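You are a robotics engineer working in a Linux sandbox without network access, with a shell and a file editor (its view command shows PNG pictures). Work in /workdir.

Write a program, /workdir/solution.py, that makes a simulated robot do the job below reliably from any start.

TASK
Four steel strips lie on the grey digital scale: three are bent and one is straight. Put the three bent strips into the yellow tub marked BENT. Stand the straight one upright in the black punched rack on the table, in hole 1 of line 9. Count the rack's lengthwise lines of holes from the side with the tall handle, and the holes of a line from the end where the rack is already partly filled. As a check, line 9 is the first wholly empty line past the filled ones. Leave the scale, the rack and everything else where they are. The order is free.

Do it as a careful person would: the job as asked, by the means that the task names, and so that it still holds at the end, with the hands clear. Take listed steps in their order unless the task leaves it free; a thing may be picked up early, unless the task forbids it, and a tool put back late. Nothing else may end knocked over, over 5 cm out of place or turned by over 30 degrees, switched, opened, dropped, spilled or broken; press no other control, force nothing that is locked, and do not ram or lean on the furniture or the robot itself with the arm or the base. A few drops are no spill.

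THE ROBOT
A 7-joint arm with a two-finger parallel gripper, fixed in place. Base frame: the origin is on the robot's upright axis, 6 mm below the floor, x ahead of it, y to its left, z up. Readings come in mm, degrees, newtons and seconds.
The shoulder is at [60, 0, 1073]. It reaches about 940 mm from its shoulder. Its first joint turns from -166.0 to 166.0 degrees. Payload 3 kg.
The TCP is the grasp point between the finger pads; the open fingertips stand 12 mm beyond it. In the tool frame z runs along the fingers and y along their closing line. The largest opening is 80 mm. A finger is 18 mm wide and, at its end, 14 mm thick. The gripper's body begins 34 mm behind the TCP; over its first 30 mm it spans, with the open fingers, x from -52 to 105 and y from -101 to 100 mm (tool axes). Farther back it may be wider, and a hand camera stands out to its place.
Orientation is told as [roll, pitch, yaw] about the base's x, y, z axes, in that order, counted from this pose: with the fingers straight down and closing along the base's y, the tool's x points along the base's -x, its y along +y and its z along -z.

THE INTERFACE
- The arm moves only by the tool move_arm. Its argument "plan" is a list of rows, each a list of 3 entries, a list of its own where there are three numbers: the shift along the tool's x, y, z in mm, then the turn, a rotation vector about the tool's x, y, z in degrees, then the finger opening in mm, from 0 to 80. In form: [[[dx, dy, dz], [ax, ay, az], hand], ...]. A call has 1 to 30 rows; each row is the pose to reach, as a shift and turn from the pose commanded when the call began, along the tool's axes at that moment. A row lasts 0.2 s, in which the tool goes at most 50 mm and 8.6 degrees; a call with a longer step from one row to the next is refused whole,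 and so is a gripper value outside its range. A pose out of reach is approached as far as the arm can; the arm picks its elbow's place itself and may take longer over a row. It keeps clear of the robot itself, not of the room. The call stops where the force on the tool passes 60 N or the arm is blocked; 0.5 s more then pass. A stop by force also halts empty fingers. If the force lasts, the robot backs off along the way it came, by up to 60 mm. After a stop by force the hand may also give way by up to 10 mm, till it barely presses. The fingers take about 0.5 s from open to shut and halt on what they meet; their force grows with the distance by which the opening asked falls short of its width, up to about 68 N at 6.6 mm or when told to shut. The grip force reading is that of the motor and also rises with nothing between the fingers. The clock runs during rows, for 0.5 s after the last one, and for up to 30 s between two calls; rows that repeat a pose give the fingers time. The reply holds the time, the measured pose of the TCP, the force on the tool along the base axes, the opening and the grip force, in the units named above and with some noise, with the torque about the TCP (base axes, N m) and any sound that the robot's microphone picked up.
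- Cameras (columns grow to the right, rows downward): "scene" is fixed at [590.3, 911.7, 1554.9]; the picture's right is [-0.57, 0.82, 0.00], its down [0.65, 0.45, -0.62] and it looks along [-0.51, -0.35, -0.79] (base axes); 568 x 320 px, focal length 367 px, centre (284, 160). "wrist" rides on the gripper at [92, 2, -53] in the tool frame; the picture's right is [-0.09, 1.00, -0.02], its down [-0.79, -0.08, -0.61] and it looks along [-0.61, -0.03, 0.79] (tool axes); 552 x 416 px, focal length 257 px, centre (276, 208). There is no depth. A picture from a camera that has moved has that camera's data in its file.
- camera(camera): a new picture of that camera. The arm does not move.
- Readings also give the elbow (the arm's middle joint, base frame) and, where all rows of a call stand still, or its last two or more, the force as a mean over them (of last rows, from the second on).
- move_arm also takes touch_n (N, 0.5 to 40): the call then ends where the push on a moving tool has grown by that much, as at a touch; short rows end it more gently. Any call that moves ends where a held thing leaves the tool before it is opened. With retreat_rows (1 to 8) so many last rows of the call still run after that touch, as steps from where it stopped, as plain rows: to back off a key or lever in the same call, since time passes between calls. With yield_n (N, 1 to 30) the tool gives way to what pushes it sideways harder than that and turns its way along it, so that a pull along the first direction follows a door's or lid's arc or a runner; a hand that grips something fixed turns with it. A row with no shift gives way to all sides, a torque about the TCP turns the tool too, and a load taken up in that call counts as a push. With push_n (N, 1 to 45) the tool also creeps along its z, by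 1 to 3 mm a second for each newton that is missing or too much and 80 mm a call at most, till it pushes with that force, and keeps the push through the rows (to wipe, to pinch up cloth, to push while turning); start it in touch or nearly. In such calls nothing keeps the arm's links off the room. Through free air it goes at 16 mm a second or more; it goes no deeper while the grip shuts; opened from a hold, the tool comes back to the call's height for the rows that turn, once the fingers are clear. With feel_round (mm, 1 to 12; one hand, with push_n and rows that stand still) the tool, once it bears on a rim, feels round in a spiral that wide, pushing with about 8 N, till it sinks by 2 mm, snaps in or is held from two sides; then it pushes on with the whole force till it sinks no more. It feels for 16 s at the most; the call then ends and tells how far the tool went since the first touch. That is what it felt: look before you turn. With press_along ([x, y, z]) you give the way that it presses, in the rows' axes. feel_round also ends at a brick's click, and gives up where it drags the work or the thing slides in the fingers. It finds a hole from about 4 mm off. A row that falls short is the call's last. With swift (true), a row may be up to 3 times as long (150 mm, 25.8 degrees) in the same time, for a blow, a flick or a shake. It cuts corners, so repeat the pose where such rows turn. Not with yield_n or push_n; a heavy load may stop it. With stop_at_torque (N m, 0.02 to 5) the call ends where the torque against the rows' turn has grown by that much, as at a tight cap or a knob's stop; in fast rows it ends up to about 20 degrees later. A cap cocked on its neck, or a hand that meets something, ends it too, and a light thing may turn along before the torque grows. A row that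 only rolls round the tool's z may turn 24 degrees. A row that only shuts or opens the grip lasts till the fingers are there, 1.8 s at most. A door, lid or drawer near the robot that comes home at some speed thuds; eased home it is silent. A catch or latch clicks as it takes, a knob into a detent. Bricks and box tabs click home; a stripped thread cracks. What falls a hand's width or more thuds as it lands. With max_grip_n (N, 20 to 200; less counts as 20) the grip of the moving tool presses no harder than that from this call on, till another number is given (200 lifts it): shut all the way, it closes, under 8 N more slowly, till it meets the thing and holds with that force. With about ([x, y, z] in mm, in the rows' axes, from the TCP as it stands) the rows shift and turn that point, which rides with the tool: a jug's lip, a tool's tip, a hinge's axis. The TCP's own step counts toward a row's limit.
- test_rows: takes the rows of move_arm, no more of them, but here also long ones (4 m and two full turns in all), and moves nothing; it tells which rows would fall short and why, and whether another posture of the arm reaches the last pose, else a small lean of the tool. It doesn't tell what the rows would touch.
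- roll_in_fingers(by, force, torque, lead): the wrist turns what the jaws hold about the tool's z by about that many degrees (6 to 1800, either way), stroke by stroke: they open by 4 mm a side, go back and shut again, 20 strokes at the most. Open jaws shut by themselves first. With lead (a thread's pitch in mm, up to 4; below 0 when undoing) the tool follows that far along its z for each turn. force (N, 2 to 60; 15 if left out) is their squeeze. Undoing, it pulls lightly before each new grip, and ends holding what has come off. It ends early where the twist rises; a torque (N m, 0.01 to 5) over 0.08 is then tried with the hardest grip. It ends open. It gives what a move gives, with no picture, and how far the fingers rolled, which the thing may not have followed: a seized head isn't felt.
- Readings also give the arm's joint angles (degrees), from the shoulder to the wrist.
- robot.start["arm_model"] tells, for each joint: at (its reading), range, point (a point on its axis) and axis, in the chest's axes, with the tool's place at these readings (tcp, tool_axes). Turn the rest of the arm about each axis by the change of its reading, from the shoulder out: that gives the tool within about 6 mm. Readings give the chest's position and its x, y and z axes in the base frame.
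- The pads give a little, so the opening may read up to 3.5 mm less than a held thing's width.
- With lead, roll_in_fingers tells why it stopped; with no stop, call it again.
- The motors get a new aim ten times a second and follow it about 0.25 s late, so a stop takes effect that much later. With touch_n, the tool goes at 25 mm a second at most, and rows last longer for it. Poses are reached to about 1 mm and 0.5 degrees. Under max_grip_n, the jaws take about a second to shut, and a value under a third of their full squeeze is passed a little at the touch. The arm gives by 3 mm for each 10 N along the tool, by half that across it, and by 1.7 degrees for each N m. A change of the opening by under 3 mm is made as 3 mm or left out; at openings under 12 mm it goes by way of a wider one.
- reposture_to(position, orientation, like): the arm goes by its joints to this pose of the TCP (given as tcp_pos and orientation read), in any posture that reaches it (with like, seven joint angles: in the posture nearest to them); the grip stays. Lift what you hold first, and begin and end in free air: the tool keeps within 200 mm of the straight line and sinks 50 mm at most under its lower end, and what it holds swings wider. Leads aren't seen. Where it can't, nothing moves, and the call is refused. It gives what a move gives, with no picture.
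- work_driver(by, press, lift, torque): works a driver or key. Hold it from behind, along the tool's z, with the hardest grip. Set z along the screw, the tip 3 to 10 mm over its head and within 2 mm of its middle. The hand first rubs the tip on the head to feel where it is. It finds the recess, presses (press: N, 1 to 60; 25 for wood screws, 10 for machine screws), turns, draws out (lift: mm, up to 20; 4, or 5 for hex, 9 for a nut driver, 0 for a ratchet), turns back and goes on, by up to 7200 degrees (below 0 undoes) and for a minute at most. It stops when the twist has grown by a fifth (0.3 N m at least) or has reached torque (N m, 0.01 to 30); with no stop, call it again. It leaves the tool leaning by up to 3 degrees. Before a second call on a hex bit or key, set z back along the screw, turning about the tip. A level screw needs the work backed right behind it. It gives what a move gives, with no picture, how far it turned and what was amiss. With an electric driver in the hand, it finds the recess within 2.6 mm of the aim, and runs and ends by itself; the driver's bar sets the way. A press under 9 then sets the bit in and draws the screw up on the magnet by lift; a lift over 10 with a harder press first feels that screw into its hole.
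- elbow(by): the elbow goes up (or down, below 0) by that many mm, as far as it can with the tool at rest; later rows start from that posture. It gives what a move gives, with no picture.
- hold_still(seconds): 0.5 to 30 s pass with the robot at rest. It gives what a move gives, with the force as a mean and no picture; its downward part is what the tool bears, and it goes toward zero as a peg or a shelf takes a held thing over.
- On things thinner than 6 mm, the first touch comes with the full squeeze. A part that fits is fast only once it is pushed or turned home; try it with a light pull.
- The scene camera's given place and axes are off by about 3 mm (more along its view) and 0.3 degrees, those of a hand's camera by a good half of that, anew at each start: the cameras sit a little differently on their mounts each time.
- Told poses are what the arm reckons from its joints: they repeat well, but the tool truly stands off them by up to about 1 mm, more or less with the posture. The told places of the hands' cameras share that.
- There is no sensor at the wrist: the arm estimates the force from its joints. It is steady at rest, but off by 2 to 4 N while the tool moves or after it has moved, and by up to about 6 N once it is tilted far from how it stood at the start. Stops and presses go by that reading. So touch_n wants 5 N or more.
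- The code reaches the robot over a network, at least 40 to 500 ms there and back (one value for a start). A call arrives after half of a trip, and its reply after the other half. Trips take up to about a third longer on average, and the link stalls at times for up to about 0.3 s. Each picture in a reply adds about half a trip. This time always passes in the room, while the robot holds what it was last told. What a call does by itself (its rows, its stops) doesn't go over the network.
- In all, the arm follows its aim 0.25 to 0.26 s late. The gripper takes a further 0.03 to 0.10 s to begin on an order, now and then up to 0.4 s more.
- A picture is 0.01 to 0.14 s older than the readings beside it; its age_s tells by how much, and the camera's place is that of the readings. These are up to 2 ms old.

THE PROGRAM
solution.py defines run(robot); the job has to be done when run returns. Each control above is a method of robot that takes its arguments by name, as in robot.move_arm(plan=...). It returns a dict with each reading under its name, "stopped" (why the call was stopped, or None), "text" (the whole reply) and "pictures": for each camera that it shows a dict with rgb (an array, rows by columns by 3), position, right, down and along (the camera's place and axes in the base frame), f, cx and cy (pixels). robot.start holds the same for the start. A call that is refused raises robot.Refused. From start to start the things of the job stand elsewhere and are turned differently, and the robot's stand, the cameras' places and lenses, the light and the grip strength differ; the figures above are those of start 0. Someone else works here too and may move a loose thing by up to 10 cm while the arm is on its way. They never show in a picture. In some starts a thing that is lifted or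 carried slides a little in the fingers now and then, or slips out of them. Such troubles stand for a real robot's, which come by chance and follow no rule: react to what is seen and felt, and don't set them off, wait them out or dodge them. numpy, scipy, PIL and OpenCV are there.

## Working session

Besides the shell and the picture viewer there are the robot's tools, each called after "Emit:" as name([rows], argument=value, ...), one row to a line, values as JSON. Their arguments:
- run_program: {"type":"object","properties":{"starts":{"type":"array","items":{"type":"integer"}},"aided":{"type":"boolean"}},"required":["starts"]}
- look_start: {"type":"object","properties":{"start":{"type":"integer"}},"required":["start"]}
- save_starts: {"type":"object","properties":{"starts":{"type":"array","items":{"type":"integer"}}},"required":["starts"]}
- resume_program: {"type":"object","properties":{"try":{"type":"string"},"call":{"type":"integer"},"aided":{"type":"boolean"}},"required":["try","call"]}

Start 0 reads:
clock: 0.0
tcp_pos: [141.0, 351.3, 1030.1]
orientation: [0.0, 0.0, 0.0]
wrist_force: [0.0, 0.0, 0.0]
wrist_torque: [0.0, 0.0, 0.0]
gripper_width: 80.0
gripper_force: 0.0
joint angles: [75.5, -30.8, 1.5, 155.3, 1.0, 55.5, 76.2]
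elbow: [34.9, -87.2, 1387.1]
chest position: [-0.1, -0.1, 1072.9]
chest axes: [[1.0, 0.0, 0.0], [0.0, 1.0, 0.0], [0.0, 0.0, 1.0]]
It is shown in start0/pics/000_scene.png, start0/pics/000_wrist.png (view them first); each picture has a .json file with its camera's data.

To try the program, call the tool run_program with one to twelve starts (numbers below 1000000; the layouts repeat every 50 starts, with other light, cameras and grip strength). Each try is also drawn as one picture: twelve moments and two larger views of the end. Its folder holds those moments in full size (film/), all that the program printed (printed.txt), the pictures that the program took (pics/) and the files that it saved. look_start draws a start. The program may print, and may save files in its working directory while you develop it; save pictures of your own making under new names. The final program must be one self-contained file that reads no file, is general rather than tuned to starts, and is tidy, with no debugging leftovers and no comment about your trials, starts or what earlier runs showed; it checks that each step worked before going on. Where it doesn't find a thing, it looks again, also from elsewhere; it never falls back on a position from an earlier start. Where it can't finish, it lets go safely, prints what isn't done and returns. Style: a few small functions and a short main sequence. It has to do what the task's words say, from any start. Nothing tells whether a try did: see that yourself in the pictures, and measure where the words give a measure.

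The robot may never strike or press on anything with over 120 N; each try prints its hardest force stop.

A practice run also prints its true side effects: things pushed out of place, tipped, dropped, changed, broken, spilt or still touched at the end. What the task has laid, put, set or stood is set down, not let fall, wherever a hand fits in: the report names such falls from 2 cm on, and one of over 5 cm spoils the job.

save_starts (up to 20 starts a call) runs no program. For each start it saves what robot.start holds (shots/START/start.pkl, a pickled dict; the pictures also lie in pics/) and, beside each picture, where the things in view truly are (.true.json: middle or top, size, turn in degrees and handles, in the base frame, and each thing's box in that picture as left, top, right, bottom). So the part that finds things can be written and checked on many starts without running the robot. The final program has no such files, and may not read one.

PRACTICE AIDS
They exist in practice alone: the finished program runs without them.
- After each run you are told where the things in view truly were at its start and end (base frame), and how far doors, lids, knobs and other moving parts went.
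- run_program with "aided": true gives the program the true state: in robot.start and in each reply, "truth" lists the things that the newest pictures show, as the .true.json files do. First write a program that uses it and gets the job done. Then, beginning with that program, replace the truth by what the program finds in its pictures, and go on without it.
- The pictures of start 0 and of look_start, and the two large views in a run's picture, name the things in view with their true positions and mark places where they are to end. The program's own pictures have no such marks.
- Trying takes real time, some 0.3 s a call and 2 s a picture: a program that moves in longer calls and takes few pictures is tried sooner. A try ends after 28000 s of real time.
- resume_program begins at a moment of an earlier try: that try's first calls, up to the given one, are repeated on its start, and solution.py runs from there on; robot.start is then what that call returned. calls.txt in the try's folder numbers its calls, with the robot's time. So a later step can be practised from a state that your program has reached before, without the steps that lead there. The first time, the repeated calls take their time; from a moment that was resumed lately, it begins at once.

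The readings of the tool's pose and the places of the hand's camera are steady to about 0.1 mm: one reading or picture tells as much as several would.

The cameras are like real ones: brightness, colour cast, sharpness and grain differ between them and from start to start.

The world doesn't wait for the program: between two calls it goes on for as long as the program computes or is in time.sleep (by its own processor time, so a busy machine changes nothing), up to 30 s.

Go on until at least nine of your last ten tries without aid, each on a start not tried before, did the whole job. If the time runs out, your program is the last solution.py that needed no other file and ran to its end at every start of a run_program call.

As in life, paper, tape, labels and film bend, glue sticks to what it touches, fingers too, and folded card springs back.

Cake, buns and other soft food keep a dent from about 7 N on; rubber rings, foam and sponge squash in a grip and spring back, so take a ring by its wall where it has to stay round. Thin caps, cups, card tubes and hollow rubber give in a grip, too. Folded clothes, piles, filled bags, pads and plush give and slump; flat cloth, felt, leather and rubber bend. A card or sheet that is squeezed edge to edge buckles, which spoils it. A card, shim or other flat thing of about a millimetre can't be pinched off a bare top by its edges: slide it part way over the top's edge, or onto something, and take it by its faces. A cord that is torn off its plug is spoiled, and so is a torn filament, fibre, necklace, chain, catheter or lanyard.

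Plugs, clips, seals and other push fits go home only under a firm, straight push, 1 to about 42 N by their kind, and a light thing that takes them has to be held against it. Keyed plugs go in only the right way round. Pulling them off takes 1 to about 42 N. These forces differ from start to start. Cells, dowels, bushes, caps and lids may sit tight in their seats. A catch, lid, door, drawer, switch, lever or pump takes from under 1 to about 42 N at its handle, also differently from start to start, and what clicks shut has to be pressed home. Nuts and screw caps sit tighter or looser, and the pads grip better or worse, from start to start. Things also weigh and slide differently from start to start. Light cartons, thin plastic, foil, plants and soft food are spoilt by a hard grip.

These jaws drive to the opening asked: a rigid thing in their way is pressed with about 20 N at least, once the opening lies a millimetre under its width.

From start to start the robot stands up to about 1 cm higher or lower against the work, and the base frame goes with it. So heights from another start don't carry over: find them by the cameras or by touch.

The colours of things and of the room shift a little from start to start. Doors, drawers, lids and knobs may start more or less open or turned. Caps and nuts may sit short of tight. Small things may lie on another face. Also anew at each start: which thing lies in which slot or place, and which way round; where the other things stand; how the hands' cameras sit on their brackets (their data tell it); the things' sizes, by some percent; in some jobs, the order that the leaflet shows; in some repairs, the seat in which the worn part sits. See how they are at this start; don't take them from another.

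```bash
cd /workdir && ls -laR . | head -50 && cat start0/pics/*.json && nproc && free -g && python3 -c "import cv2, scipy, numpy; print(cv2.__version__, scipy.__version__, numpy.__version__)"
```

```text
.:
total 16
drwxr-xr-x  4 agent agent 4096 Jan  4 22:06 .
drwxr-xr-x 22 root  root  4096 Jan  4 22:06 ..
drwxr-xr-x  2 agent agent 4096 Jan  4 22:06 pics
drwxr-xr-x  3 agent agent 4096 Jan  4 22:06 start0

./pics:
total 8
drwxr-xr-x 2 agent agent 4096 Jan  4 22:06 .
drwxr-xr-x 4 agent agent 4096 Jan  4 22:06 ..

./start0:
total 12
drwxr-xr-x 3 agent agent 4096 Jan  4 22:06 .
drwxr-xr-x 4 agent agent 4096 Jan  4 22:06 ..
drwxr-xr-x 2 agent agent 4096 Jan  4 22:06 pics

./start0/pics:
total 608
drwxr-xr-x 2 agent agent   4096 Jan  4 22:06 .
drwxr-xr-x 3 agent agent   4096 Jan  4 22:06 ..
-rw-r--r-- 1 agent agent    194 Jan  1  1970 000_scene.json
-rw-r--r-- 1 agent agent 318377 Jan  1  1970 000_scene.png
-rw-r--r-- 1 agent agent    195 Jan  1  1970 000_wrist.json
-rw-r--r-- 1 agent agent 283389 Jan  1  1970 000_wrist.png
{"position": [590.3, 911.7, 1554.9], "right": [-0.5681, 0.823, 0.0], "down": [0.648, 0.4473, -0.6165], "along": [-0.5073, -0.3502, -0.7874], "f": 367.4, "cx": 284.0, "cy": 160.0, "age_s": 0.084}{"position": [49.2, 352.7, 1083.7], "right": [0.0841, 0.9961, 0.0262], "down": [0.7863, -0.0825, 0.6123], "along": [0.612, -0.0309, -0.7902], "f": 257.3, "cx": 276.0, "cy": 208.0, "age_s": 0.079}2
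               total        used        free      shared  buff/cache   available
Mem:               3           0           3           0           0           3
Swap:              0           0           0
4.12.0 1.16.1 2.3.5
```

View /workdir/start0/pics/000_scene.png

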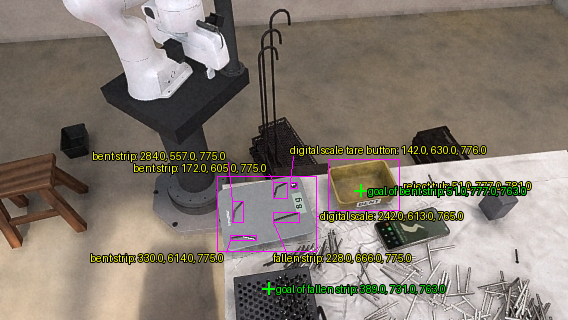

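View /workdir/start0/pics/000_wrist.png

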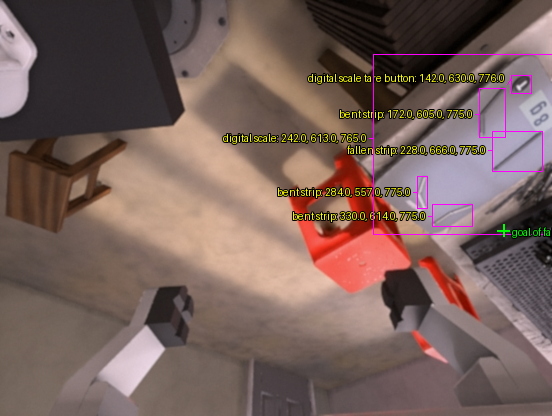

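Emit:
save_starts(starts=[0,1,2,3,4,5,6,7,8,9,10,11,12,13,14,15,16,17,18,19])

```text
shots/0: start.pkl, pics/000_scene.true.json, pics/000_wrist.true.json
start 1: the simulator could not run this start; take another
start 2: the simulator could not run this start; take another
start 3: the simulator could not run this start; take another
shots/4: start.pkl, pics/000_scene.true.json, pics/000_wrist.true.json
start 5: the simulator could not run this start; take another
start 6: the simulator could not run this start; take another
start 7: the simulator could not run this start; take another
start 8: the simulator could not run this start; take another
shots/9: start.pkl, pics/000_scene.true.json, pics/000_wrist.true.json
start 10: the simulator could not run this start; take another
start 11: the simulator could not run this start; take another
start 12: the simulator could not run this start; take another
start 13: the simulator could not run this start; take another
start 14: the simulator could not run this start; take another
start 15: the simulator could not run this start; take another
start 16: the simulator could not run this start; take another
start 17: the simulator could not run this start; take another
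shots/18: start.pkl, pics/000_scene.true.json, pics/000_wrist.true.json
start 19: the simulator could not run this start; take another
```

Emit:
look_start(start=1)

```text
start 1: the simulator could not run this start; take another
```

```bash
cd /workdir && ls -R shots | head -60 && cat shots/0/pics/*.true.json && python3 -c "
import pickle
d=pickle.load(open('shots/0/start.pkl','rb'))
for k,v in d.items():
    if k!='pictures': print(k,v)
    else:
        for c,p in v.items(): print(c,{a:(b if a!='rgb' else b.shape) for a,b in p.items()})
"
```

```text
shots:
0
18
4
9

shots/0:
pics
start.pkl

shots/0/pics:
000_scene.json
000_scene.png
000_scene.true.json
000_wrist.json
000_wrist.png
000_wrist.true.json

shots/18:
pics
start.pkl

shots/18/pics:
000_scene.json
000_scene.png
000_scene.true.json
000_wrist.json
000_wrist.png
000_wrist.true.json

shots/4:
pics
start.pkl

shots/4/pics:
000_scene.json
000_scene.png
000_scene.true.json
000_wrist.json
000_wrist.png
000_wrist.true.json

shots/9:
pics
start.pkl

shots/9/pics:
000_scene.json
000_scene.png
000_scene.true.json
000_wrist.json
000_wrist.png
000_wrist.true.json
{"time_s": 0.0, "things": [{"name": "fallen strip", "centre": [228.0, 666.0, 775.0], "size": [64.0, 5.0, 2.0], "yaw": -36.0, "tilt": 0, "foot_top_z": [774.0, 776.0], "box": [273, 212, 299, 222]}, {"name": "next free hole in row nine", "top": [389.0, 731.0, 763.0], "size": [8.0, 8.0], "yaw": 43.0}, {"name": "bent strip", "centre": [330.0, 614.0, 775.0], "size": [61.0, 12.0, 2.0], "yaw": -55.0, "tilt": 0, "foot_top_z": [774.0, 776.0], "box": [230, 235, 256, 240]}, {"name": "reject tub", "centre": [51.0, 777.0, 781.0], "size": [150.0, 105.0, 50.0], "yaw": 136.0, "tilt": 0, "foot_top_z": [756.0, 806.0], "box": [328, 159, 399, 210]}, {"name": "bent strip", "centre":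 [172.0, 605.0, 775.0], "size": [58.0, 18.0, 2.0], "yaw": -2.0, "tilt": 0, "foot_top_z": [774.0, 776.0], "box": [273, 182, 287, 198]}, {"name": "bent strip", "centre": [284.0, 557.0, 775.0], "size": [61.0, 14.0, 2.0], "yaw": 15.0, "tilt": 0, "foot_top_z": [774.0, 776.0], "box": [232, 201, 243, 222]}, {"name": "digital scale tare button", "centre": [142.0, 630.0, 776.0], "handles": [[142.0, 630.0, 777.0]], "moves": "slides", "axis": [0.0, 0.0, -1.0], "now": -0.0, "shut_open": [0.0, 2.0], "box": [290, 182, 297, 188]}, {"name": "digital scale", "centre": [242.0, 613.0, 765.0], "size": [170.0, 220.0, 18.0], "yaw": -132.0, "tilt": 0, "foot_top_z": [756.0, 774.0], "box": [217, 176, 316, 251]}]}{"time_s": 0.0, "things": [{"name": "fallen strip", "centre": [228.0, 666.0, 775.0], "size": [64.0, 5.0, 2.0], "yaw": -36.0, "tilt": 0, "foot_top_z": [774.0, 776.0], "box": [492, 131, 542, 171]}, {"name": "next free hole in row nine", "top": [389.0, 731.0, 763.0], "size": [8.0, 8.0], "yaw": 43.0}, {"name": "bent strip", "centre": [330.0, 614.0, 775.0], "size": [61.0, 12.0, 2.0], "yaw": -55.0, "tilt": 0, "foot_top_z": [774.0, 776.0], "box": [432, 204, 472, 226]}, {"name": "reject tub", "centre": [51.0, 777.0, 781.0], "size": [150.0, 105.0, 50.0], "yaw": 136.0, "tilt": 0, "foot_top_z": [756.0, 806.0]}, {"name": "bent strip", "centre": [172.0, 605.0, 775.0], "size": [58.0, 18.0, 2.0], "yaw": -2.0, "tilt": 0, "foot_top_z": [774.0, 776.0], "box": [479, 88, 505, 137]}, {"name": "bent strip", "centre": [284.0, 557.0, 775.0], "size": [61.0, 14.0, 2.0], "yaw": 15.0, "tilt": 0, "foot_top_z": [774.0, 776.0], "box": [417, 176, 427, 208]}, {"name": "digital scale tare button", "centre": [142.0, 630.0, 776.0], "handles": [[142.0, 630.0, 777.0]], "moves": "slides", "axis": [0.0, 0.0, -1.0], "now": -0.0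, "shut_open": [0.0, 2.0], "box": [511, 75, 531, 93]}, {"name": "digital scale", "centre": [242.0, 613.0, 765.0], "size": [170.0, 220.0, 18.0], "yaw": -132.0, "tilt": 0, "foot_top_z": [756.0, 774.0], "box": [373, 54, 552, 234]}]}stopped None
text clock: 0.0
tcp_pos: [141.0, 351.3, 1030.1]
orientation: [0.0, 0.0, 0.0]
wrist_force: [0.0, 0.0, 0.0]
wrist_torque: [0.0, 0.0, 0.0]
gripper_width: 80.0
gripper_force: 0.0
joint angles: [75.5, -30.8, 1.5, 155.3, 1.0, 55.5, 76.2]
elbow: [34.9, -87.2, 1387.1]
chest position: [-0.1, -0.1, 1072.9]
chest axes: [[1.0, 0.0, 0.0], [0.0, 1.0, 0.0], [0.0, 0.0, 1.0]]
clock 0.0
tcp_pos [141.0, 351.3, 1030.1]
orientation [0.0, 0.0, 0.0]
wrist_force [0.0, 0.0, 0.0]
wrist_torque [0.0, 0.0, 0.0]
gripper_width 80.0
gripper_force 0.0
joint angles [75.5, -30.8, 1.5, 155.3, 1.0, 55.5, 76.2]
elbow [34.9, -87.2, 1387.1]
chest position [-0.1, -0.1, 1072.9]
chest axes [[1.0, 0.0, 0.0], [0.0, 1.0, 0.0], [0.0, 0.0, 1.0]]
scene {'position': array([ 590.3,  911.7, 1554.9]), 'right': array([-0.5681,  0.823 ,  0.    ]), 'down': array([ 0.648 ,  0.4473, -0.6165]), 'along': array([-0.5073, -0.3502, -0.7874]), 'f': 367.4, 'cx': 284.0, 'cy': 160.0, 'age_s': 0.084, 'rgb': (320, 568, 3)}
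wrist {'position': array([  49.2,  352.7, 1083.7]), 'right': array([0.0841, 0.9961, 0.0262]), 'down': array([ 0.7863, -0.0825,  0.6123]), 'along': array([ 0.612 , -0.0309, -0.7902]), 'f': 257.3, 'cx': 276.0, 'cy': 208.0, 'age_s': 0.079, 'rgb': (416, 552, 3)}
arm_model {'at': [75.5, -30.77, 1.5, 155.26, 0.98, 55.53, 76.23], 'range': [[-164.0, 164.0], [-99.0, 99.0], [-164.0, 164.0], [6.0, 174.0], [-164.0, 164.0], [-33.0, 179.0], [-209.0, 119.0]], 'point': [[60.0, 0.0, 0.0], [60.0, 0.0, 0.0], [19.5, -156.5, 271.5], [35.2, -87.3, 313.7], [120.1, 265.8, 164.2], [120.1, 265.8, 164.2], [140.9, 351.2, 57.2]], 'axis': [[0.0, 0.0, 1.0], [-0.9682, 0.2503, 0.0], [-0.128, -0.4952, 0.8593], [-0.9735, 0.2284, -0.0134], [0.1956, 0.8006, -0.5664], [-0.9713, 0.2378, 0.0006], [-0.0007, -0.0004, -1.0]], 'slides': [False, False, False, False, False, False, False], 'tcp': [140.9, 351.2, -42.8], 'tool_axes': [[-1.0, -0.0003, 0.0007], [-0.0003, 1.0, -0.0004], [-0.0007, -0.0004, -1.0]]}
```

Emit:
save_starts(starts=[20,21,22,23,24,25,26,27,28,29,30,31,32,33,34,35,36,37,38,39])

```text
start 20: the simulator could not run this start; take another
start 21: the simulator could not run this start; take another
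start 22: the simulator could not run this start; take another
start 23: the simulator could not run this start; take another
start 24: the simulator could not run this start; take another
start 25: the simulator could not run this start; take another
start 26: the simulator could not run this start; take another
shots/27: start.pkl, pics/000_scene.true.json, pics/000_wrist.true.json
start 28: the simulator could not run this start; take another
start 29: the simulator could not run this start; take another
start 30: the simulator could not run this start; take another
start 31: the simulator could not run this start; take another
start 32: the simulator could not run this start; take another
start 33: the simulator could not run this start; take another
start 34: the simulator could not run this start; take another
start 35: the simulator could not run this start; take another
start 36: the simulator could not run this start; take another
shots/37: start.pkl, pics/000_scene.true.json, pics/000_wrist.true.json
start 38: the simulator could not run this start; take another
start 39: the simulator could not run this start; take another
```

```bash
cd /workdir && ls shots && python3 -c "
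import json,glob,pickle
for s in sorted(glob.glob('shots/*')):
    d=pickle.load(open(s+'/start.pkl','rb'))
    print(s,d['tcp_pos'],d['orientation'],d['joint angles'],d['chest position'])
    for c,p in d['pictures'].items(): print('  ',c,{a:(b if a!='rgb' else b.shape) for a,b in p.items()})
    for t in json.load(open(s+'/pics/000_scene.true.json'))['things']: print('    ',t)
"
```

```text
0
18
27
37
4
9
shots/0 [141.0, 351.3, 1030.1] [0.0, 0.0, 0.0] [75.5, -30.8, 1.5, 155.3, 1.0, 55.5, 76.2] [-0.1, -0.1, 1072.9]
   scene {'position': array([ 590.3,  911.7, 1554.9]), 'right': array([-0.5681,  0.823 ,  0.    ]), 'down': array([ 0.648 ,  0.4473, -0.6165]), 'along': array([-0.5073, -0.3502, -0.7874]), 'f': 367.4, 'cx': 284.0, 'cy': 160.0, 'age_s': 0.084, 'rgb': (320, 568, 3)}
   wrist {'position': array([  49.2,  352.7, 1083.7]), 'right': array([0.0841, 0.9961, 0.0262]), 'down': array([ 0.7863, -0.0825,  0.6123]), 'along': array([ 0.612 , -0.0309, -0.7902]), 'f': 257.3, 'cx': 276.0, 'cy': 208.0, 'age_s': 0.079, 'rgb': (416, 552, 3)}
     {'name': 'fallen strip', 'centre': [228.0, 666.0, 775.0], 'size': [64.0, 5.0, 2.0], 'yaw': -36.0, 'tilt': 0, 'foot_top_z': [774.0, 776.0], 'box': [273, 212, 299, 222]}
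     {'name': 'next free hole in row nine', 'top': [389.0, 731.0, 763.0], 'size': [8.0, 8.0], 'yaw': 43.0}
     {'name': 'bent strip', 'centre': [330.0, 614.0, 775.0], 'size': [61.0, 12.0, 2.0], 'yaw': -55.0, 'tilt': 0, 'foot_top_z': [774.0, 776.0], 'box': [230, 235, 256, 240]}
     {'name': 'reject tub', 'centre': [51.0, 777.0, 781.0], 'size': [150.0, 105.0, 50.0], 'yaw': 136.0, 'tilt': 0, 'foot_top_z': [756.0, 806.0], 'box': [328, 159, 399, 210]}
     {'name': 'bent strip', 'centre': [172.0, 605.0, 775.0], 'size': [58.0, 18.0, 2.0], 'yaw': -2.0, 'tilt': 0, 'foot_top_z': [774.0, 776.0], 'box': [273, 182, 287, 198]}
     {'name': 'bent strip', 'centre': [284.0, 557.0, 775.0], 'size': [61.0, 14.0, 2.0], 'yaw': 15.0, 'tilt': 0, 'foot_top_z': [774.0, 776.0], 'box': [232, 201, 243, 222]}
     {'name': 'digital scale tare button', 'centre': [142.0, 630.0, 776.0], 'handles': [[142.0, 630.0, 777.0]], 'moves': 'slides', 'axis': [0.0, 0.0, -1.0], 'now': -0.0, 'shut_open': [0.0, 2.0], 'box': [290, 182, 297, 188]}
     {'name': 'digital scale', 'centre': [242.0, 613.0, 765.0], 'size': [170.0, 220.0, 18.0], 'yaw': -132.0, 'tilt': 0, 'foot_top_z': [756.0, 774.0], 'box': [217, 176, 316, 251]}
shots/18 [205.1, 425.4, 1100.7] [0.0, 0.0, 0.0] [70.4, -18.3, 0.8, 133.8, 0.2, 64.4, 71.0] [-0.0, -0.1, 1073.0]
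   scene {'position': array([-762.6,  757. , 1550.9]), 'right': array([-0.1943, -0.9809,  0.    ]), 'down': array([-0.5409,  0.1071, -0.8343]), 'along': array([ 0.8184, -0.1621, -0.5514]), 'f': 439.6, 'cx': 284.0, 'cy': 160.0, 'age_s': 0.044, 'rgb': (320, 568, 3)}
   wrist {'position': array([ 123.2,  424.9, 1149.2]), 'right': array([-0.0206,  0.9994,  0.0286]), 'down': array([0.8423, 0.0019, 0.5391]), 'along': array([ 0.5386,  0.0352, -0.8418]), 'f': 291.0, 'cx': 276.0, 'cy': 208.0, 'age_s': 0.048, 'rgb': (416, 552, 3)}
     {'name': 'fallen strip', 'centre': [227.0, 560.0, 771.0], 'size': [64.0, 5.0, 2.0], 'yaw': 132.0, 'tilt': 0, 'foot_top_z': [770.0, 772.0], 'box': [275, 188, 289, 200]}
     {'name': 'next free hole in row nine', 'top': [346.0, 738.0, 759.0], 'size': [8.0, 8.0], 'yaw': 46.0}
     {'name': 'bent strip', 'centre': [278.0, 618.0, 771.0], 'size': [61.0, 12.0, 2.0], 'yaw': 107.0, 'tilt': 0, 'foot_top_z': [770.0, 772.0], 'box': [250, 183, 269, 189]}
     {'name': 'reject tub', 'centre': [65.0, 745.0, 777.0], 'size': [150.0, 105.0, 50.0], 'yaw': 47.0, 'tilt': 0, 'foot_top_z': [752.0, 802.0], 'box': [184, 210, 257, 267]}
     {'name': 'bent strip', 'centre': [162.0, 644.0, 771.0], 'size': [58.0, 18.0, 2.0], 'yaw': -79.0, 'tilt': 0, 'foot_top_z': [770.0, 772.0], 'box': [245, 207, 265, 214]}
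     {'name': 'bent strip', 'centre': [223.0, 637.0, 771.0], 'size': [61.0, 14.0, 2.0], 'yaw': -121.0, 'tilt': 0, 'foot_top_z': [770.0, 772.0]}
     {'name': 'digital scale', 'centre': [204.0, 619.0, 761.0], 'size': [170.0, 220.0, 18.0], 'yaw': -126.0, 'tilt': 0, 'foot_top_z': [752.0, 770.0], 'box': [220, 175, 303, 234]}
     {'name': 'digital scale tare button', 'centre': [102.0, 624.0, 771.0], 'handles': [[102.0, 624.0, 773.0]], 'moves': 'slides', 'axis': [0.0, 0.0, -1.0], 'now': -0.0, 'shut_open': [0.0, 2.0], 'box': [263, 222, 270, 228]}
shots/27 [396.5, 107.2, 1026.0] [0.0, 0.0, 0.0] [20.1, -31.9, -2.4, 156.8, -1.6, 55.1, 19.0] [-0.1, 0.1, 1073.0]
   scene {'position': array([  24.7,  602.7, 1506.2]), 'right': array([-0.6006, -0.7996,  0.    ]), 'down': array([-0.5745,  0.4316, -0.6955]), 'along': array([ 0.5561, -0.4177, -0.7186]), 'f': 418.7, 'cx': 284.0, 'cy': 160.0, 'age_s': 0.082, 'rgb': (320, 568, 3)}
   wrist {'position': array([ 312.7,  111.5, 1079.4]), 'right': array([0.1187, 0.9929, 0.0058]), 'down': array([ 0.8369, -0.1032,  0.5375]), 'along': array([ 0.5343, -0.0589, -0.8432]), 'f': 273.3, 'cx': 276.0, 'cy': 208.0, 'age_s': 0.025, 'rgb': (416, 552, 3)}
     {'name': 'fallen strip', 'centre': [513.0, 253.0, 765.0], 'size': [64.0, 5.0, 2.0], 'yaw': -82.0, 'tilt': 0, 'foot_top_z': [764.0, 766.0], 'box': [266, 188, 288, 205]}
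     {'name': 'next free hole in row nine', 'top': [711.0, 242.0, 753.0], 'size': [8.0, 8.0], 'yaw': 4.0}
     {'name': 'bent strip', 'centre': [517.0, 191.0, 765.0], 'size': [61.0, 12.0, 2.0], 'yaw': 46.0, 'tilt': 0, 'foot_top_z': [764.0, 766.0], 'box': [285, 181, 310, 186]}
     {'name': 'reject tub', 'centre': [469.0, 504.0, 771.0], 'size': [150.0, 105.0, 50.0], 'yaw': 96.0, 'tilt': 0, 'foot_top_z': [746.0, 796.0], 'box': [137, 224, 233, 311]}
     {'name': 'bent strip', 'centre': [468.0, 253.0, 765.0], 'size': [58.0, 18.0, 2.0], 'yaw': 26.0, 'tilt': 0, 'foot_top_z': [764.0, 766.0], 'box': [277, 205, 300, 216]}
     {'name': 'bent strip', 'centre': [586.0, 273.0, 765.0], 'size': [61.0, 14.0, 2.0], 'yaw': 18.0, 'tilt': 0, 'foot_top_z': [764.0, 766.0], 'box': [241, 176, 262, 188]}
     {'name': 'digital scale', 'centre': [522.0, 268.0, 755.0], 'size': [170.0, 220.0, 18.0], 'yaw': -164.0, 'tilt': 0, 'foot_top_z': [746.0, 764.0], 'box': [213, 157, 324, 248]}
     {'name': 'digital scale tare button', 'centre': [445.0, 335.0, 765.0], 'handles': [[445.0, 335.0, 766.0]], 'moves': 'slides', 'axis': [0.0, 0.0, -1.0], 'now': -0.0, 'shut_open': [0.0, 2.0], 'box': [261, 231, 269, 239]}
     {'name': 'steel strip', 'centre': [636.0, 304.0, 752.0], 'size': [64.0, 5.0, 2.0], 'yaw': 127.0, 'tilt': 5, 'foot_top_z': [748.0, 755.0], 'box': [225, 169, 236, 187]}
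     {'name': 'steel strip', 'centre': [638.0, 296.0, 747.0], 'size': [64.0, 5.0, 2.0], 'yaw': 124.0, 'tilt': 0, 'foot_top_z': [746.0, 748.0]}
     {'name': 'steel strip', 'centre': [642.0, 301.0, 748.0], 'size': [64.0, 5.0, 2.0], 'yaw': 137.0, 'tilt': 9, 'foot_top_z': [746.0, 751.0]}
     {'name': 'steel strip', 'centre': [651.0, 312.0, 751.0], 'size': [64.0, 5.0, 2.0], 'yaw': 132.0, 'tilt': 6, 'foot_top_z': [747.0, 756.0], 'box': [219, 167, 229, 185]}
     {'name': 'steel strip', 'centre': [646.0, 318.0, 750.0], 'size': [64.0, 5.0, 2.0], 'yaw': 158.0, 'tilt': 5, 'foot_top_z': [746.0, 753.0]}
     {'name': 'steel strip', 'centre': [648.0, 314.0, 748.0], 'size': [64.0, 5.0, 2.0], 'yaw': 125.0, 'tilt': 2, 'foot_top_z': [746.0, 750.0]}
     {'name': 'steel strip', 'centre': [661.0, 307.0, 752.0], 'size': [64.0, 5.0, 2.0], 'yaw': 125.0, 'tilt': 27, 'foot_top_z': [749.0, 755.0], 'box': [218, 163, 230, 181]}
     {'name': 'steel strip', 'centre': [724.0, 261.0, 785.0], 'size': [64.0, 5.0, 2.0], 'yaw': -28.0, 'tilt': 86, 'foot_top_z': [753.0, 817.0]}
shots/37 [-9.6, 425.7, 1031.8] [0.0, 0.1, 0.1] [50.8, -25.2, 46.6, 142.8, 21.7, 57.1, 82.3] [0.3, 0.2, 1072.9]
   scene {'position': array([ 663.4,  894.2, 1480.6]), 'right': array([-0.5691,  0.8222,  0.    ]), 'down': array([ 0.5892,  0.4079, -0.6975]), 'along': array([-0.5735, -0.397 , -0.7166]), 'f': 375.0, 'cx': 284.0, 'cy': 160.0, 'age_s': 0.07, 'rgb': (320, 568, 3)}
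   wrist {'position': array([ -94.2,  428.4, 1083.3]), 'right': array([0.0335, 0.9991, 0.0255]), 'down': array([ 0.7878, -0.0421,  0.6145]), 'along': array([ 6.151e-01, -6.000e-04, -7.885e-01]), 'f': 265.0, 'cx': 276.0, 'cy': 208.0, 'age_s': 0.025, 'rgb': (416, 552, 3)}
     {'name': 'fallen strip', 'centre': [345.0, 543.0, 773.0], 'size': [64.0, 5.0, 2.0], 'yaw': -29.0, 'tilt': 0, 'foot_top_z': [772.0, 774.0], 'box': [220, 229, 247, 242]}
     {'name': 'next free hole in row nine', 'top': [392.0, 679.0, 761.0], 'size': [8.0, 8.0], 'yaw': 41.0}
     {'name': 'bent strip', 'centre': [258.0, 455.0, 773.0], 'size': [61.0, 12.0, 2.0], 'yaw': -37.0, 'tilt': 0, 'foot_top_z': [772.0, 774.0], 'box': [217, 190, 241, 198]}
     {'name': 'reject tub', 'centre': [112.0, 713.0, 779.0], 'size': [150.0, 105.0, 50.0], 'yaw': 30.0, 'tilt': 0, 'foot_top_z': [754.0, 804.0], 'box': [329, 168, 379, 230]}
     {'name': 'bent strip', 'centre': [285.0, 477.0, 773.0], 'size': [58.0, 18.0, 2.0], 'yaw': 130.0, 'tilt': 0, 'foot_top_z': [772.0, 774.0], 'box': [216, 201, 241, 207]}
     {'name': 'bent strip', 'centre': [309.0, 499.0, 773.0], 'size': [61.0, 14.0, 2.0], 'yaw': -37.0, 'tilt': 0, 'foot_top_z': [772.0, 774.0], 'box': [216, 213, 242, 221]}
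     {'name': 'digital scale tare button', 'centre': [137.0, 585.0, 773.0], 'handles': [[137.0, 585.0, 774.0]], 'moves': 'slides', 'axis': [0.0, 0.0, -1.0], 'now': -0.0, 'shut_open': [0.0, 2.0], 'box': [297, 182, 304, 188]}
     {'name': 'digital scale', 'centre': [236.0, 560.0, 763.0], 'size': [170.0, 220.0, 18.0], 'yaw': -137.0, 'tilt': 0, 'foot_top_z': [754.0, 772.0], 'box': [221, 177, 320, 244]}
shots/4 [377.2, 304.9, 1105.9] [0.2, 0.1, -0.1] [43.6, -20.2, 0.2, 134.8, 0.3, 65.3, 43.8] [0.0, 0.1, 1073.0]
   scene {'position': array([ 735.6,  791.6, 1415.8]), 'right': array([-0.5147,  0.8574,  0.    ]), 'down': array([ 0.5674,  0.3406, -0.7497]), 'along': array([-0.6428, -0.3858, -0.6618]), 'f': 360.4, 'cx': 284.0, 'cy': 160.0, 'age_s': 0.099, 'rgb': (320, 568, 3)}
   wrist {'position': array([ 296.2,  305.3, 1155.3]), 'right': array([0.0813, 0.9949, 0.0601]), 'down': array([ 0.854 , -0.1006,  0.5104]), 'along': array([ 0.5139,  0.0097, -0.8579]), 'f': 244.6, 'cx': 276.0, 'cy': 208.0, 'age_s': 0.108, 'rgb': (416, 552, 3)}
     {'name': 'fallen strip', 'centre': [302.0, 525.0, 761.0], 'size': [64.0, 5.0, 2.0], 'yaw': -150.0, 'tilt': 0, 'foot_top_z': [760.0, 762.0], 'box': [281, 213, 284, 237]}
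     {'name': 'next free hole in row nine', 'top': [409.0, 610.0, 749.0], 'size': [8.0, 8.0], 'yaw': 40.0}
     {'name': 'bent strip', 'centre': [200.0, 497.0, 761.0], 'size': [61.0, 12.0, 2.0], 'yaw': -15.0, 'tilt': 0, 'foot_top_z': [760.0, 762.0], 'box': [286, 186, 304, 199]}
     {'name': 'reject tub', 'centre': [64.0, 666.0, 767.0], 'size': [150.0, 105.0, 50.0], 'yaw': -55.0, 'tilt': 0, 'foot_top_z': [742.0, 792.0], 'box': [346, 158, 418, 202]}
     {'name': 'bent strip', 'centre': [297.0, 410.0, 761.0], 'size': [58.0, 18.0, 2.0], 'yaw': 100.0, 'tilt': 0, 'foot_top_z': [760.0, 762.0], 'box': [233, 198, 254, 206]}
     {'name': 'bent strip', 'centre': [272.0, 470.0, 761.0], 'size': [61.0, 14.0, 2.0], 'yaw': 17.0, 'tilt': 0, 'foot_top_z': [760.0, 762.0], 'box': [267, 197, 275, 216]}
     {'name': 'digital scale', 'centre': [245.0, 496.0, 751.0], 'size': [170.0, 220.0, 18.0], 'yaw': -132.0, 'tilt': 0, 'foot_top_z': [742.0, 760.0], 'box': [234, 173, 339, 243]}
shots/9 [335.5, 429.5, 1117.5] [-0.1, 0.0, 0.2] [57.0, -8.2, 0.3, 121.0, -0.1, 67.3, 57.2] [-0.0, -0.1, 1072.9]
   scene {'position': array([-504.5,  220.9, 1782.4]), 'right': array([ 0.456, -0.89 ,  0.   ]), 'down': array([-0.6587, -0.3375, -0.6724]), 'along': array([ 0.5984,  0.3066, -0.7402]), 'f': 439.6, 'cx': 284.0, 'cy': 160.0, 'age_s': 0.085, 'rgb': (320, 568, 3)}
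   wrist {'position': array([ 248.5,  429. , 1170.6]), 'right': array([-0.0076,  0.9987,  0.0503]), 'down': array([ 0.8149, -0.0229,  0.579 ]), 'along': array([ 0.5795,  0.0454, -0.8138]), 'f': 282.4, 'cx': 276.0, 'cy': 208.0, 'age_s': 0.105, 'rgb': (416, 552, 3)}
     {'name': 'fallen strip', 'centre': [192.0, 616.0, 770.0], 'size': [64.0, 5.0, 2.0], 'yaw': -31.0, 'tilt': 0, 'foot_top_z': [769.0, 771.0], 'box': [262, 185, 281, 195]}
     {'name': 'next free hole in row nine', 'top': [286.0, 731.0, 758.0], 'size': [8.0, 8.0], 'yaw': 50.0}
     {'name': 'bent strip', 'centre': [202.0, 644.0, 770.0], 'size': [61.0, 12.0, 2.0], 'yaw': -29.0, 'tilt': 0, 'foot_top_z': [769.0, 771.0], 'box': [256, 179, 273, 189]}
     {'name': 'reject tub', 'centre': [-4.0, 722.0, 776.0], 'size': [150.0, 105.0, 50.0], 'yaw': 43.0, 'tilt': 0, 'foot_top_z': [751.0, 801.0], 'box': [179, 194, 227, 254]}
     {'name': 'bent strip', 'centre': [111.0, 642.0, 770.0], 'size': [58.0, 18.0, 2.0], 'yaw': -48.0, 'tilt': 0, 'foot_top_z': [769.0, 771.0], 'box': [240, 202, 260, 209]}
     {'name': 'bent strip', 'centre': [202.0, 523.0, 770.0], 'size': [61.0, 14.0, 2.0], 'yaw': 179.0, 'tilt': 0, 'foot_top_z': [769.0, 771.0], 'box': [298, 192, 308, 207]}
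     {'name': 'digital scale', 'centre': [152.0, 597.0, 760.0], 'size': [170.0, 220.0, 18.0], 'yaw': -129.0, 'tilt': 0, 'foot_top_z': [751.0, 769.0], 'box': [227, 172, 316, 238]}
```

```bash
cd /workdir && mkdir -p tmp && python3 -c "
import json,glob,pickle,cv2,numpy as np
ims=[];ws=[]
for s in [0,4,9,18,27,37]:
    d=pickle.load(open(f'shots/{s}/start.pkl','rb'))
    ims.append(cv2.resize(d['pictures']['scene']['rgb'][...,::-1],None,fx=1.6,fy=1.6,interpolation=cv2.INTER_CUBIC))
    ws.append(d['pictures']['wrist']['rgb'][...,::-1])
cv2.imwrite('tmp/scenes.png',np.vstack([np.hstack(ims[i:i+2]) for i in (0,2,4)]))
cv2.imwrite('tmp/wrists.png',np.vstack([np.hstack(ws[i:i+3]) for i in (0,3)]))
"
```

```text
(no output)
```

View /workdir/tmp/scenes.png

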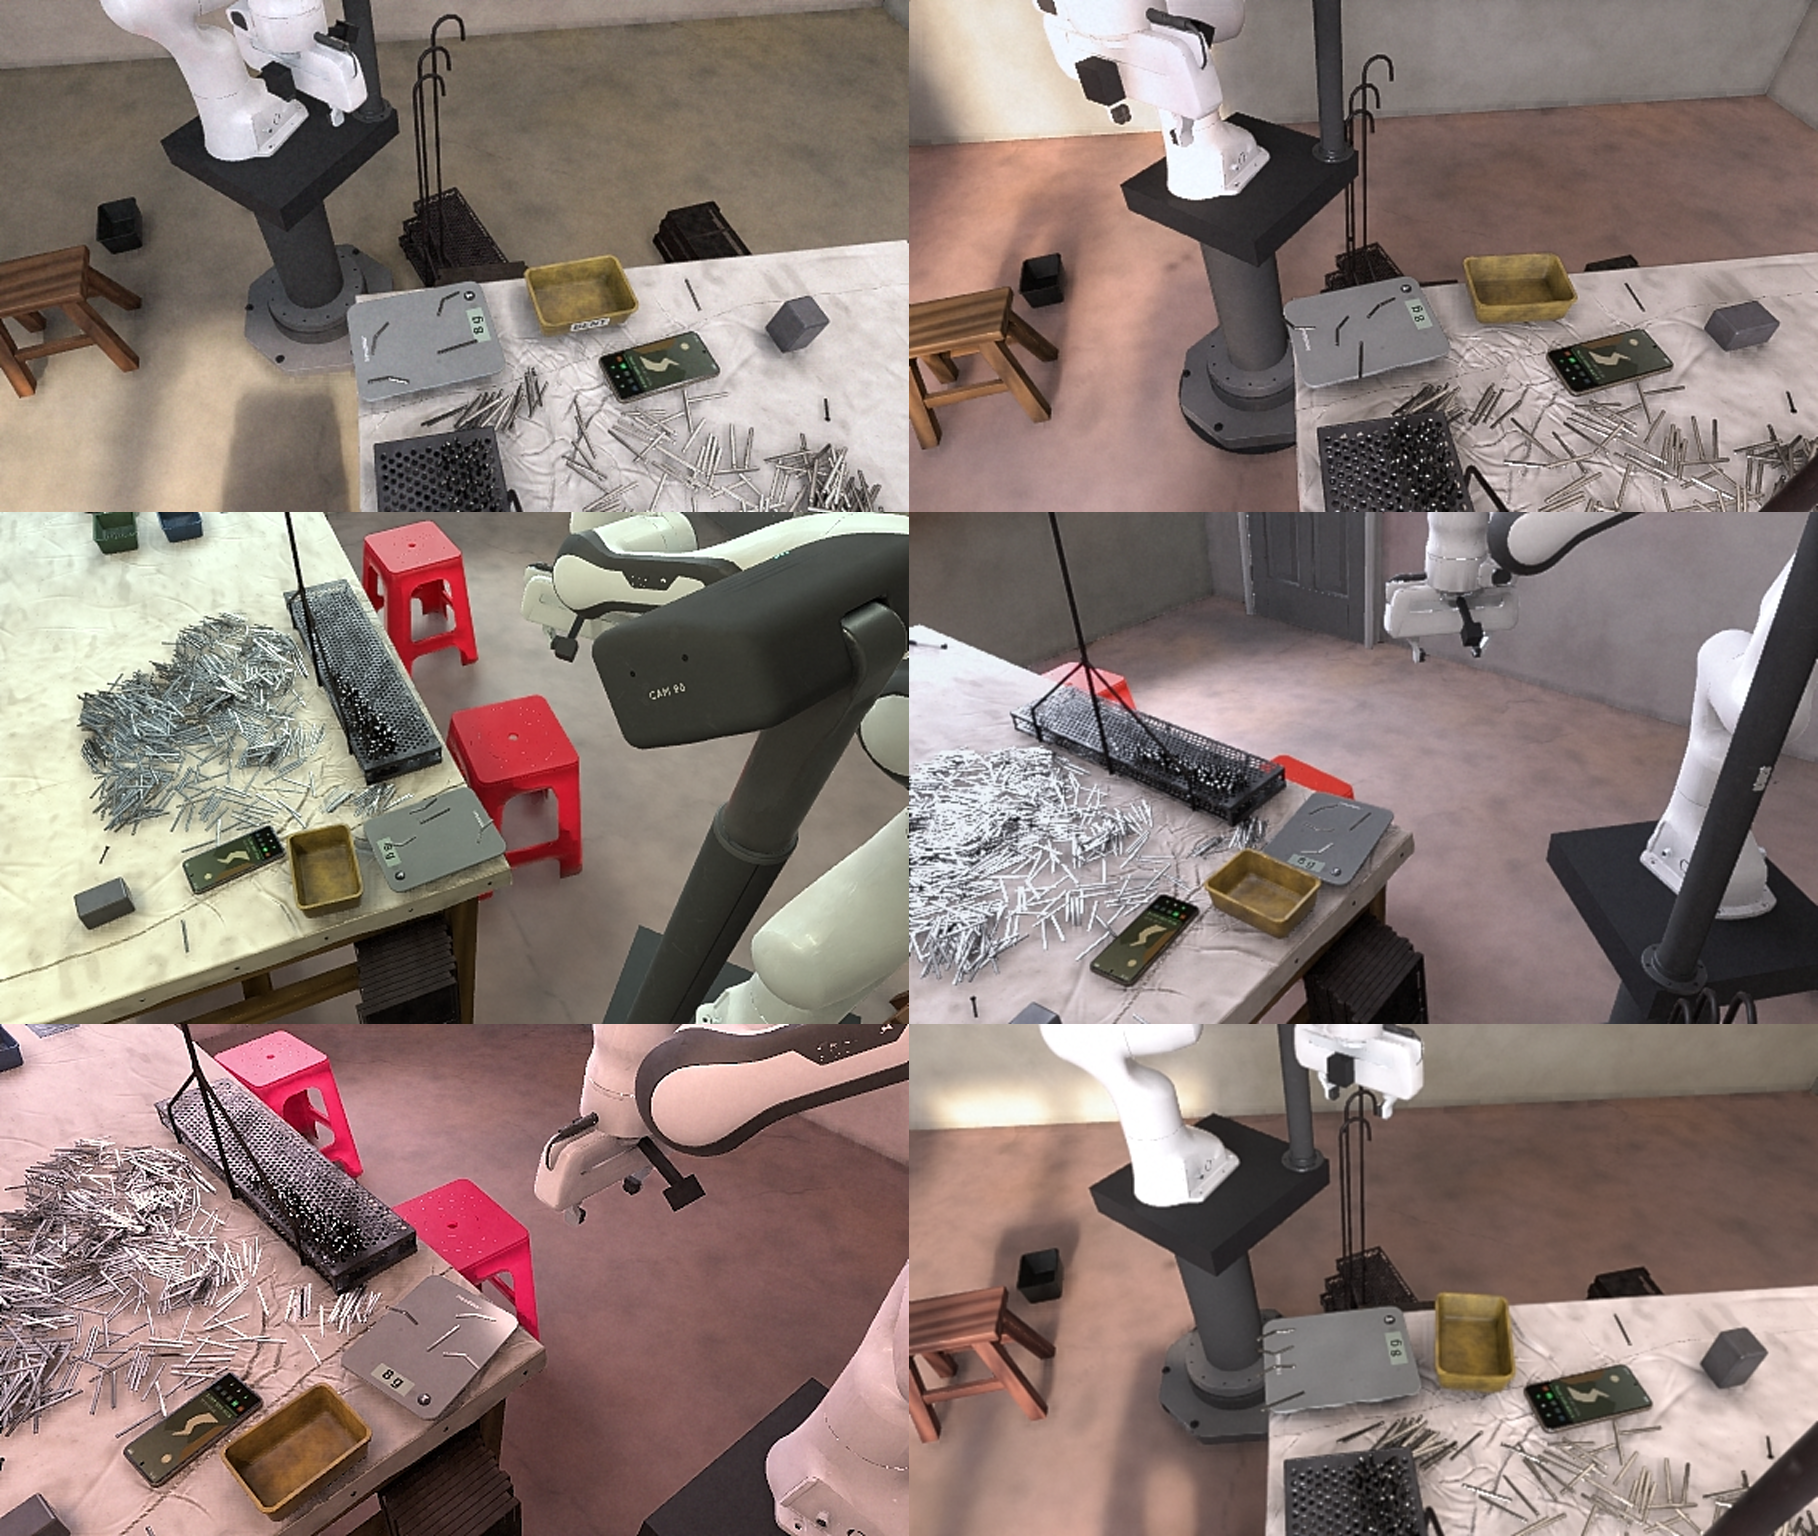

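View /workdir/tmp/wrists.png

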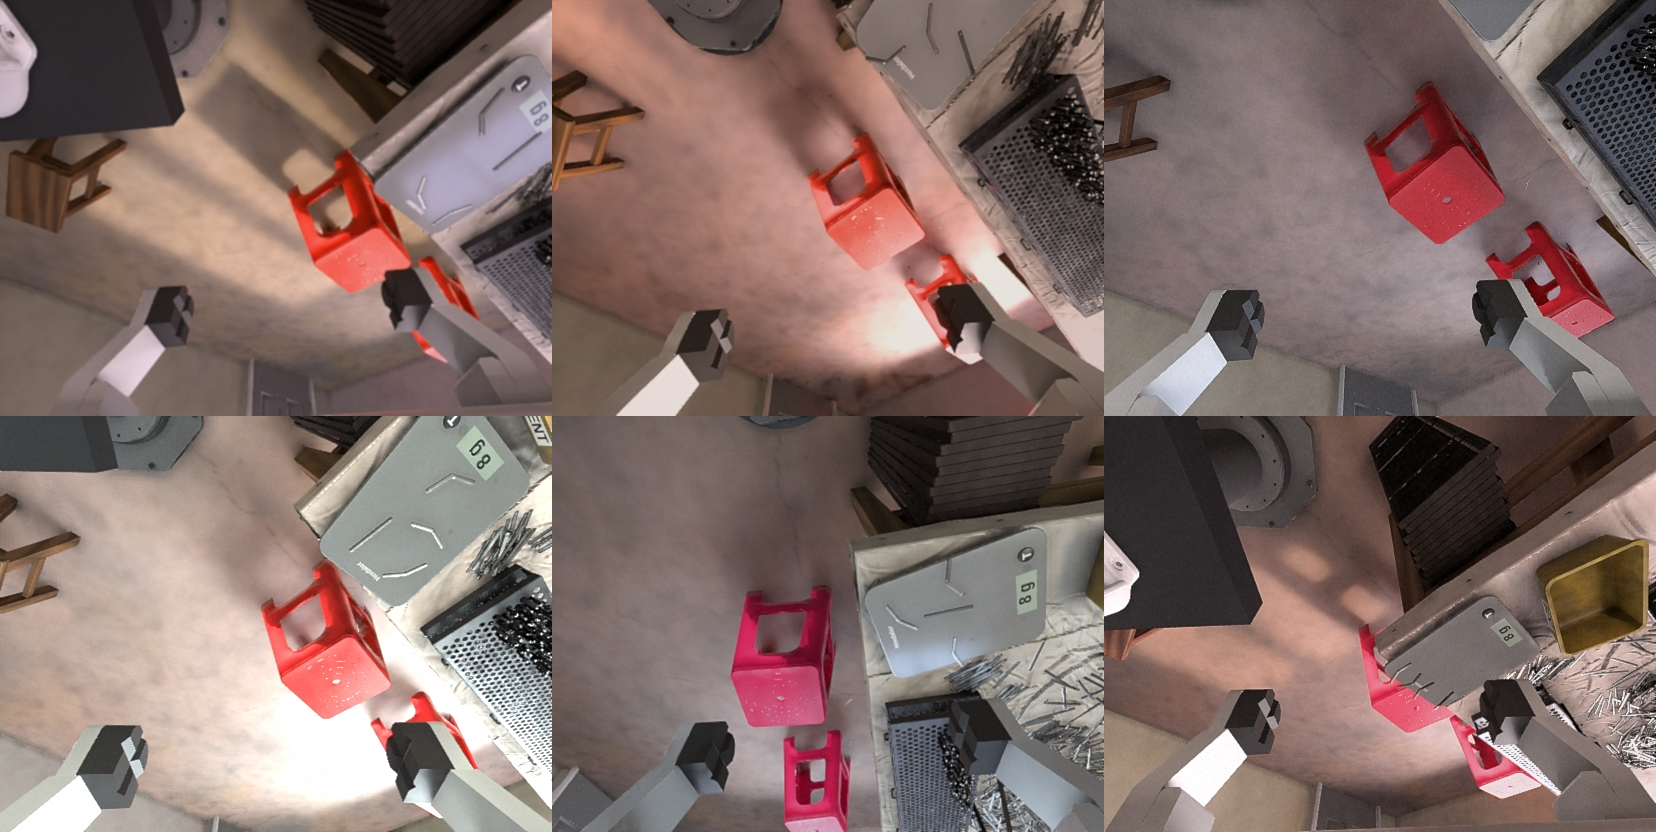

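Emit:
save_starts(starts=[40,41,42,43,44,45,46,47,48,49,50,51,52,53,54,59,68,77,87,100])

```text
shots/40: start.pkl, pics/000_scene.true.json, pics/000_wrist.true.json
start 41: the simulator could not run this start; take another
start 42: the simulator could not run this start; take another
start 43: the simulator could not run this start; take another
start 44: the simulator could not run this start; take another
start 45: the simulator could not run this start; take another
start 46: the simulator could not run this start; take another
shots/47: start.pkl, pics/000_scene.true.json, pics/000_wrist.true.json
start 48: the simulator could not run this start; take another
start 49: the simulator could not run this start; take another
shots/50: start.pkl, pics/000_scene.true.json, pics/000_wrist.true.json
start 51: the simulator could not run this start; take another
start 52: the simulator could not run this start; take another
start 53: the simulator could not run this start; take another
shots/54: start.pkl, pics/000_scene.true.json, pics/000_wrist.true.json
shots/59: start.pkl, pics/000_scene.true.json, pics/000_wrist.true.json
shots/68: start.pkl, pics/000_scene.true.json, pics/000_wrist.true.json
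shots/77: start.pkl, pics/000_scene.true.json, pics/000_wrist.true.json
start 87: the simulator could not run this start; take another
shots/100: start.pkl, pics/000_scene.true.json, pics/000_wrist.true.json
```

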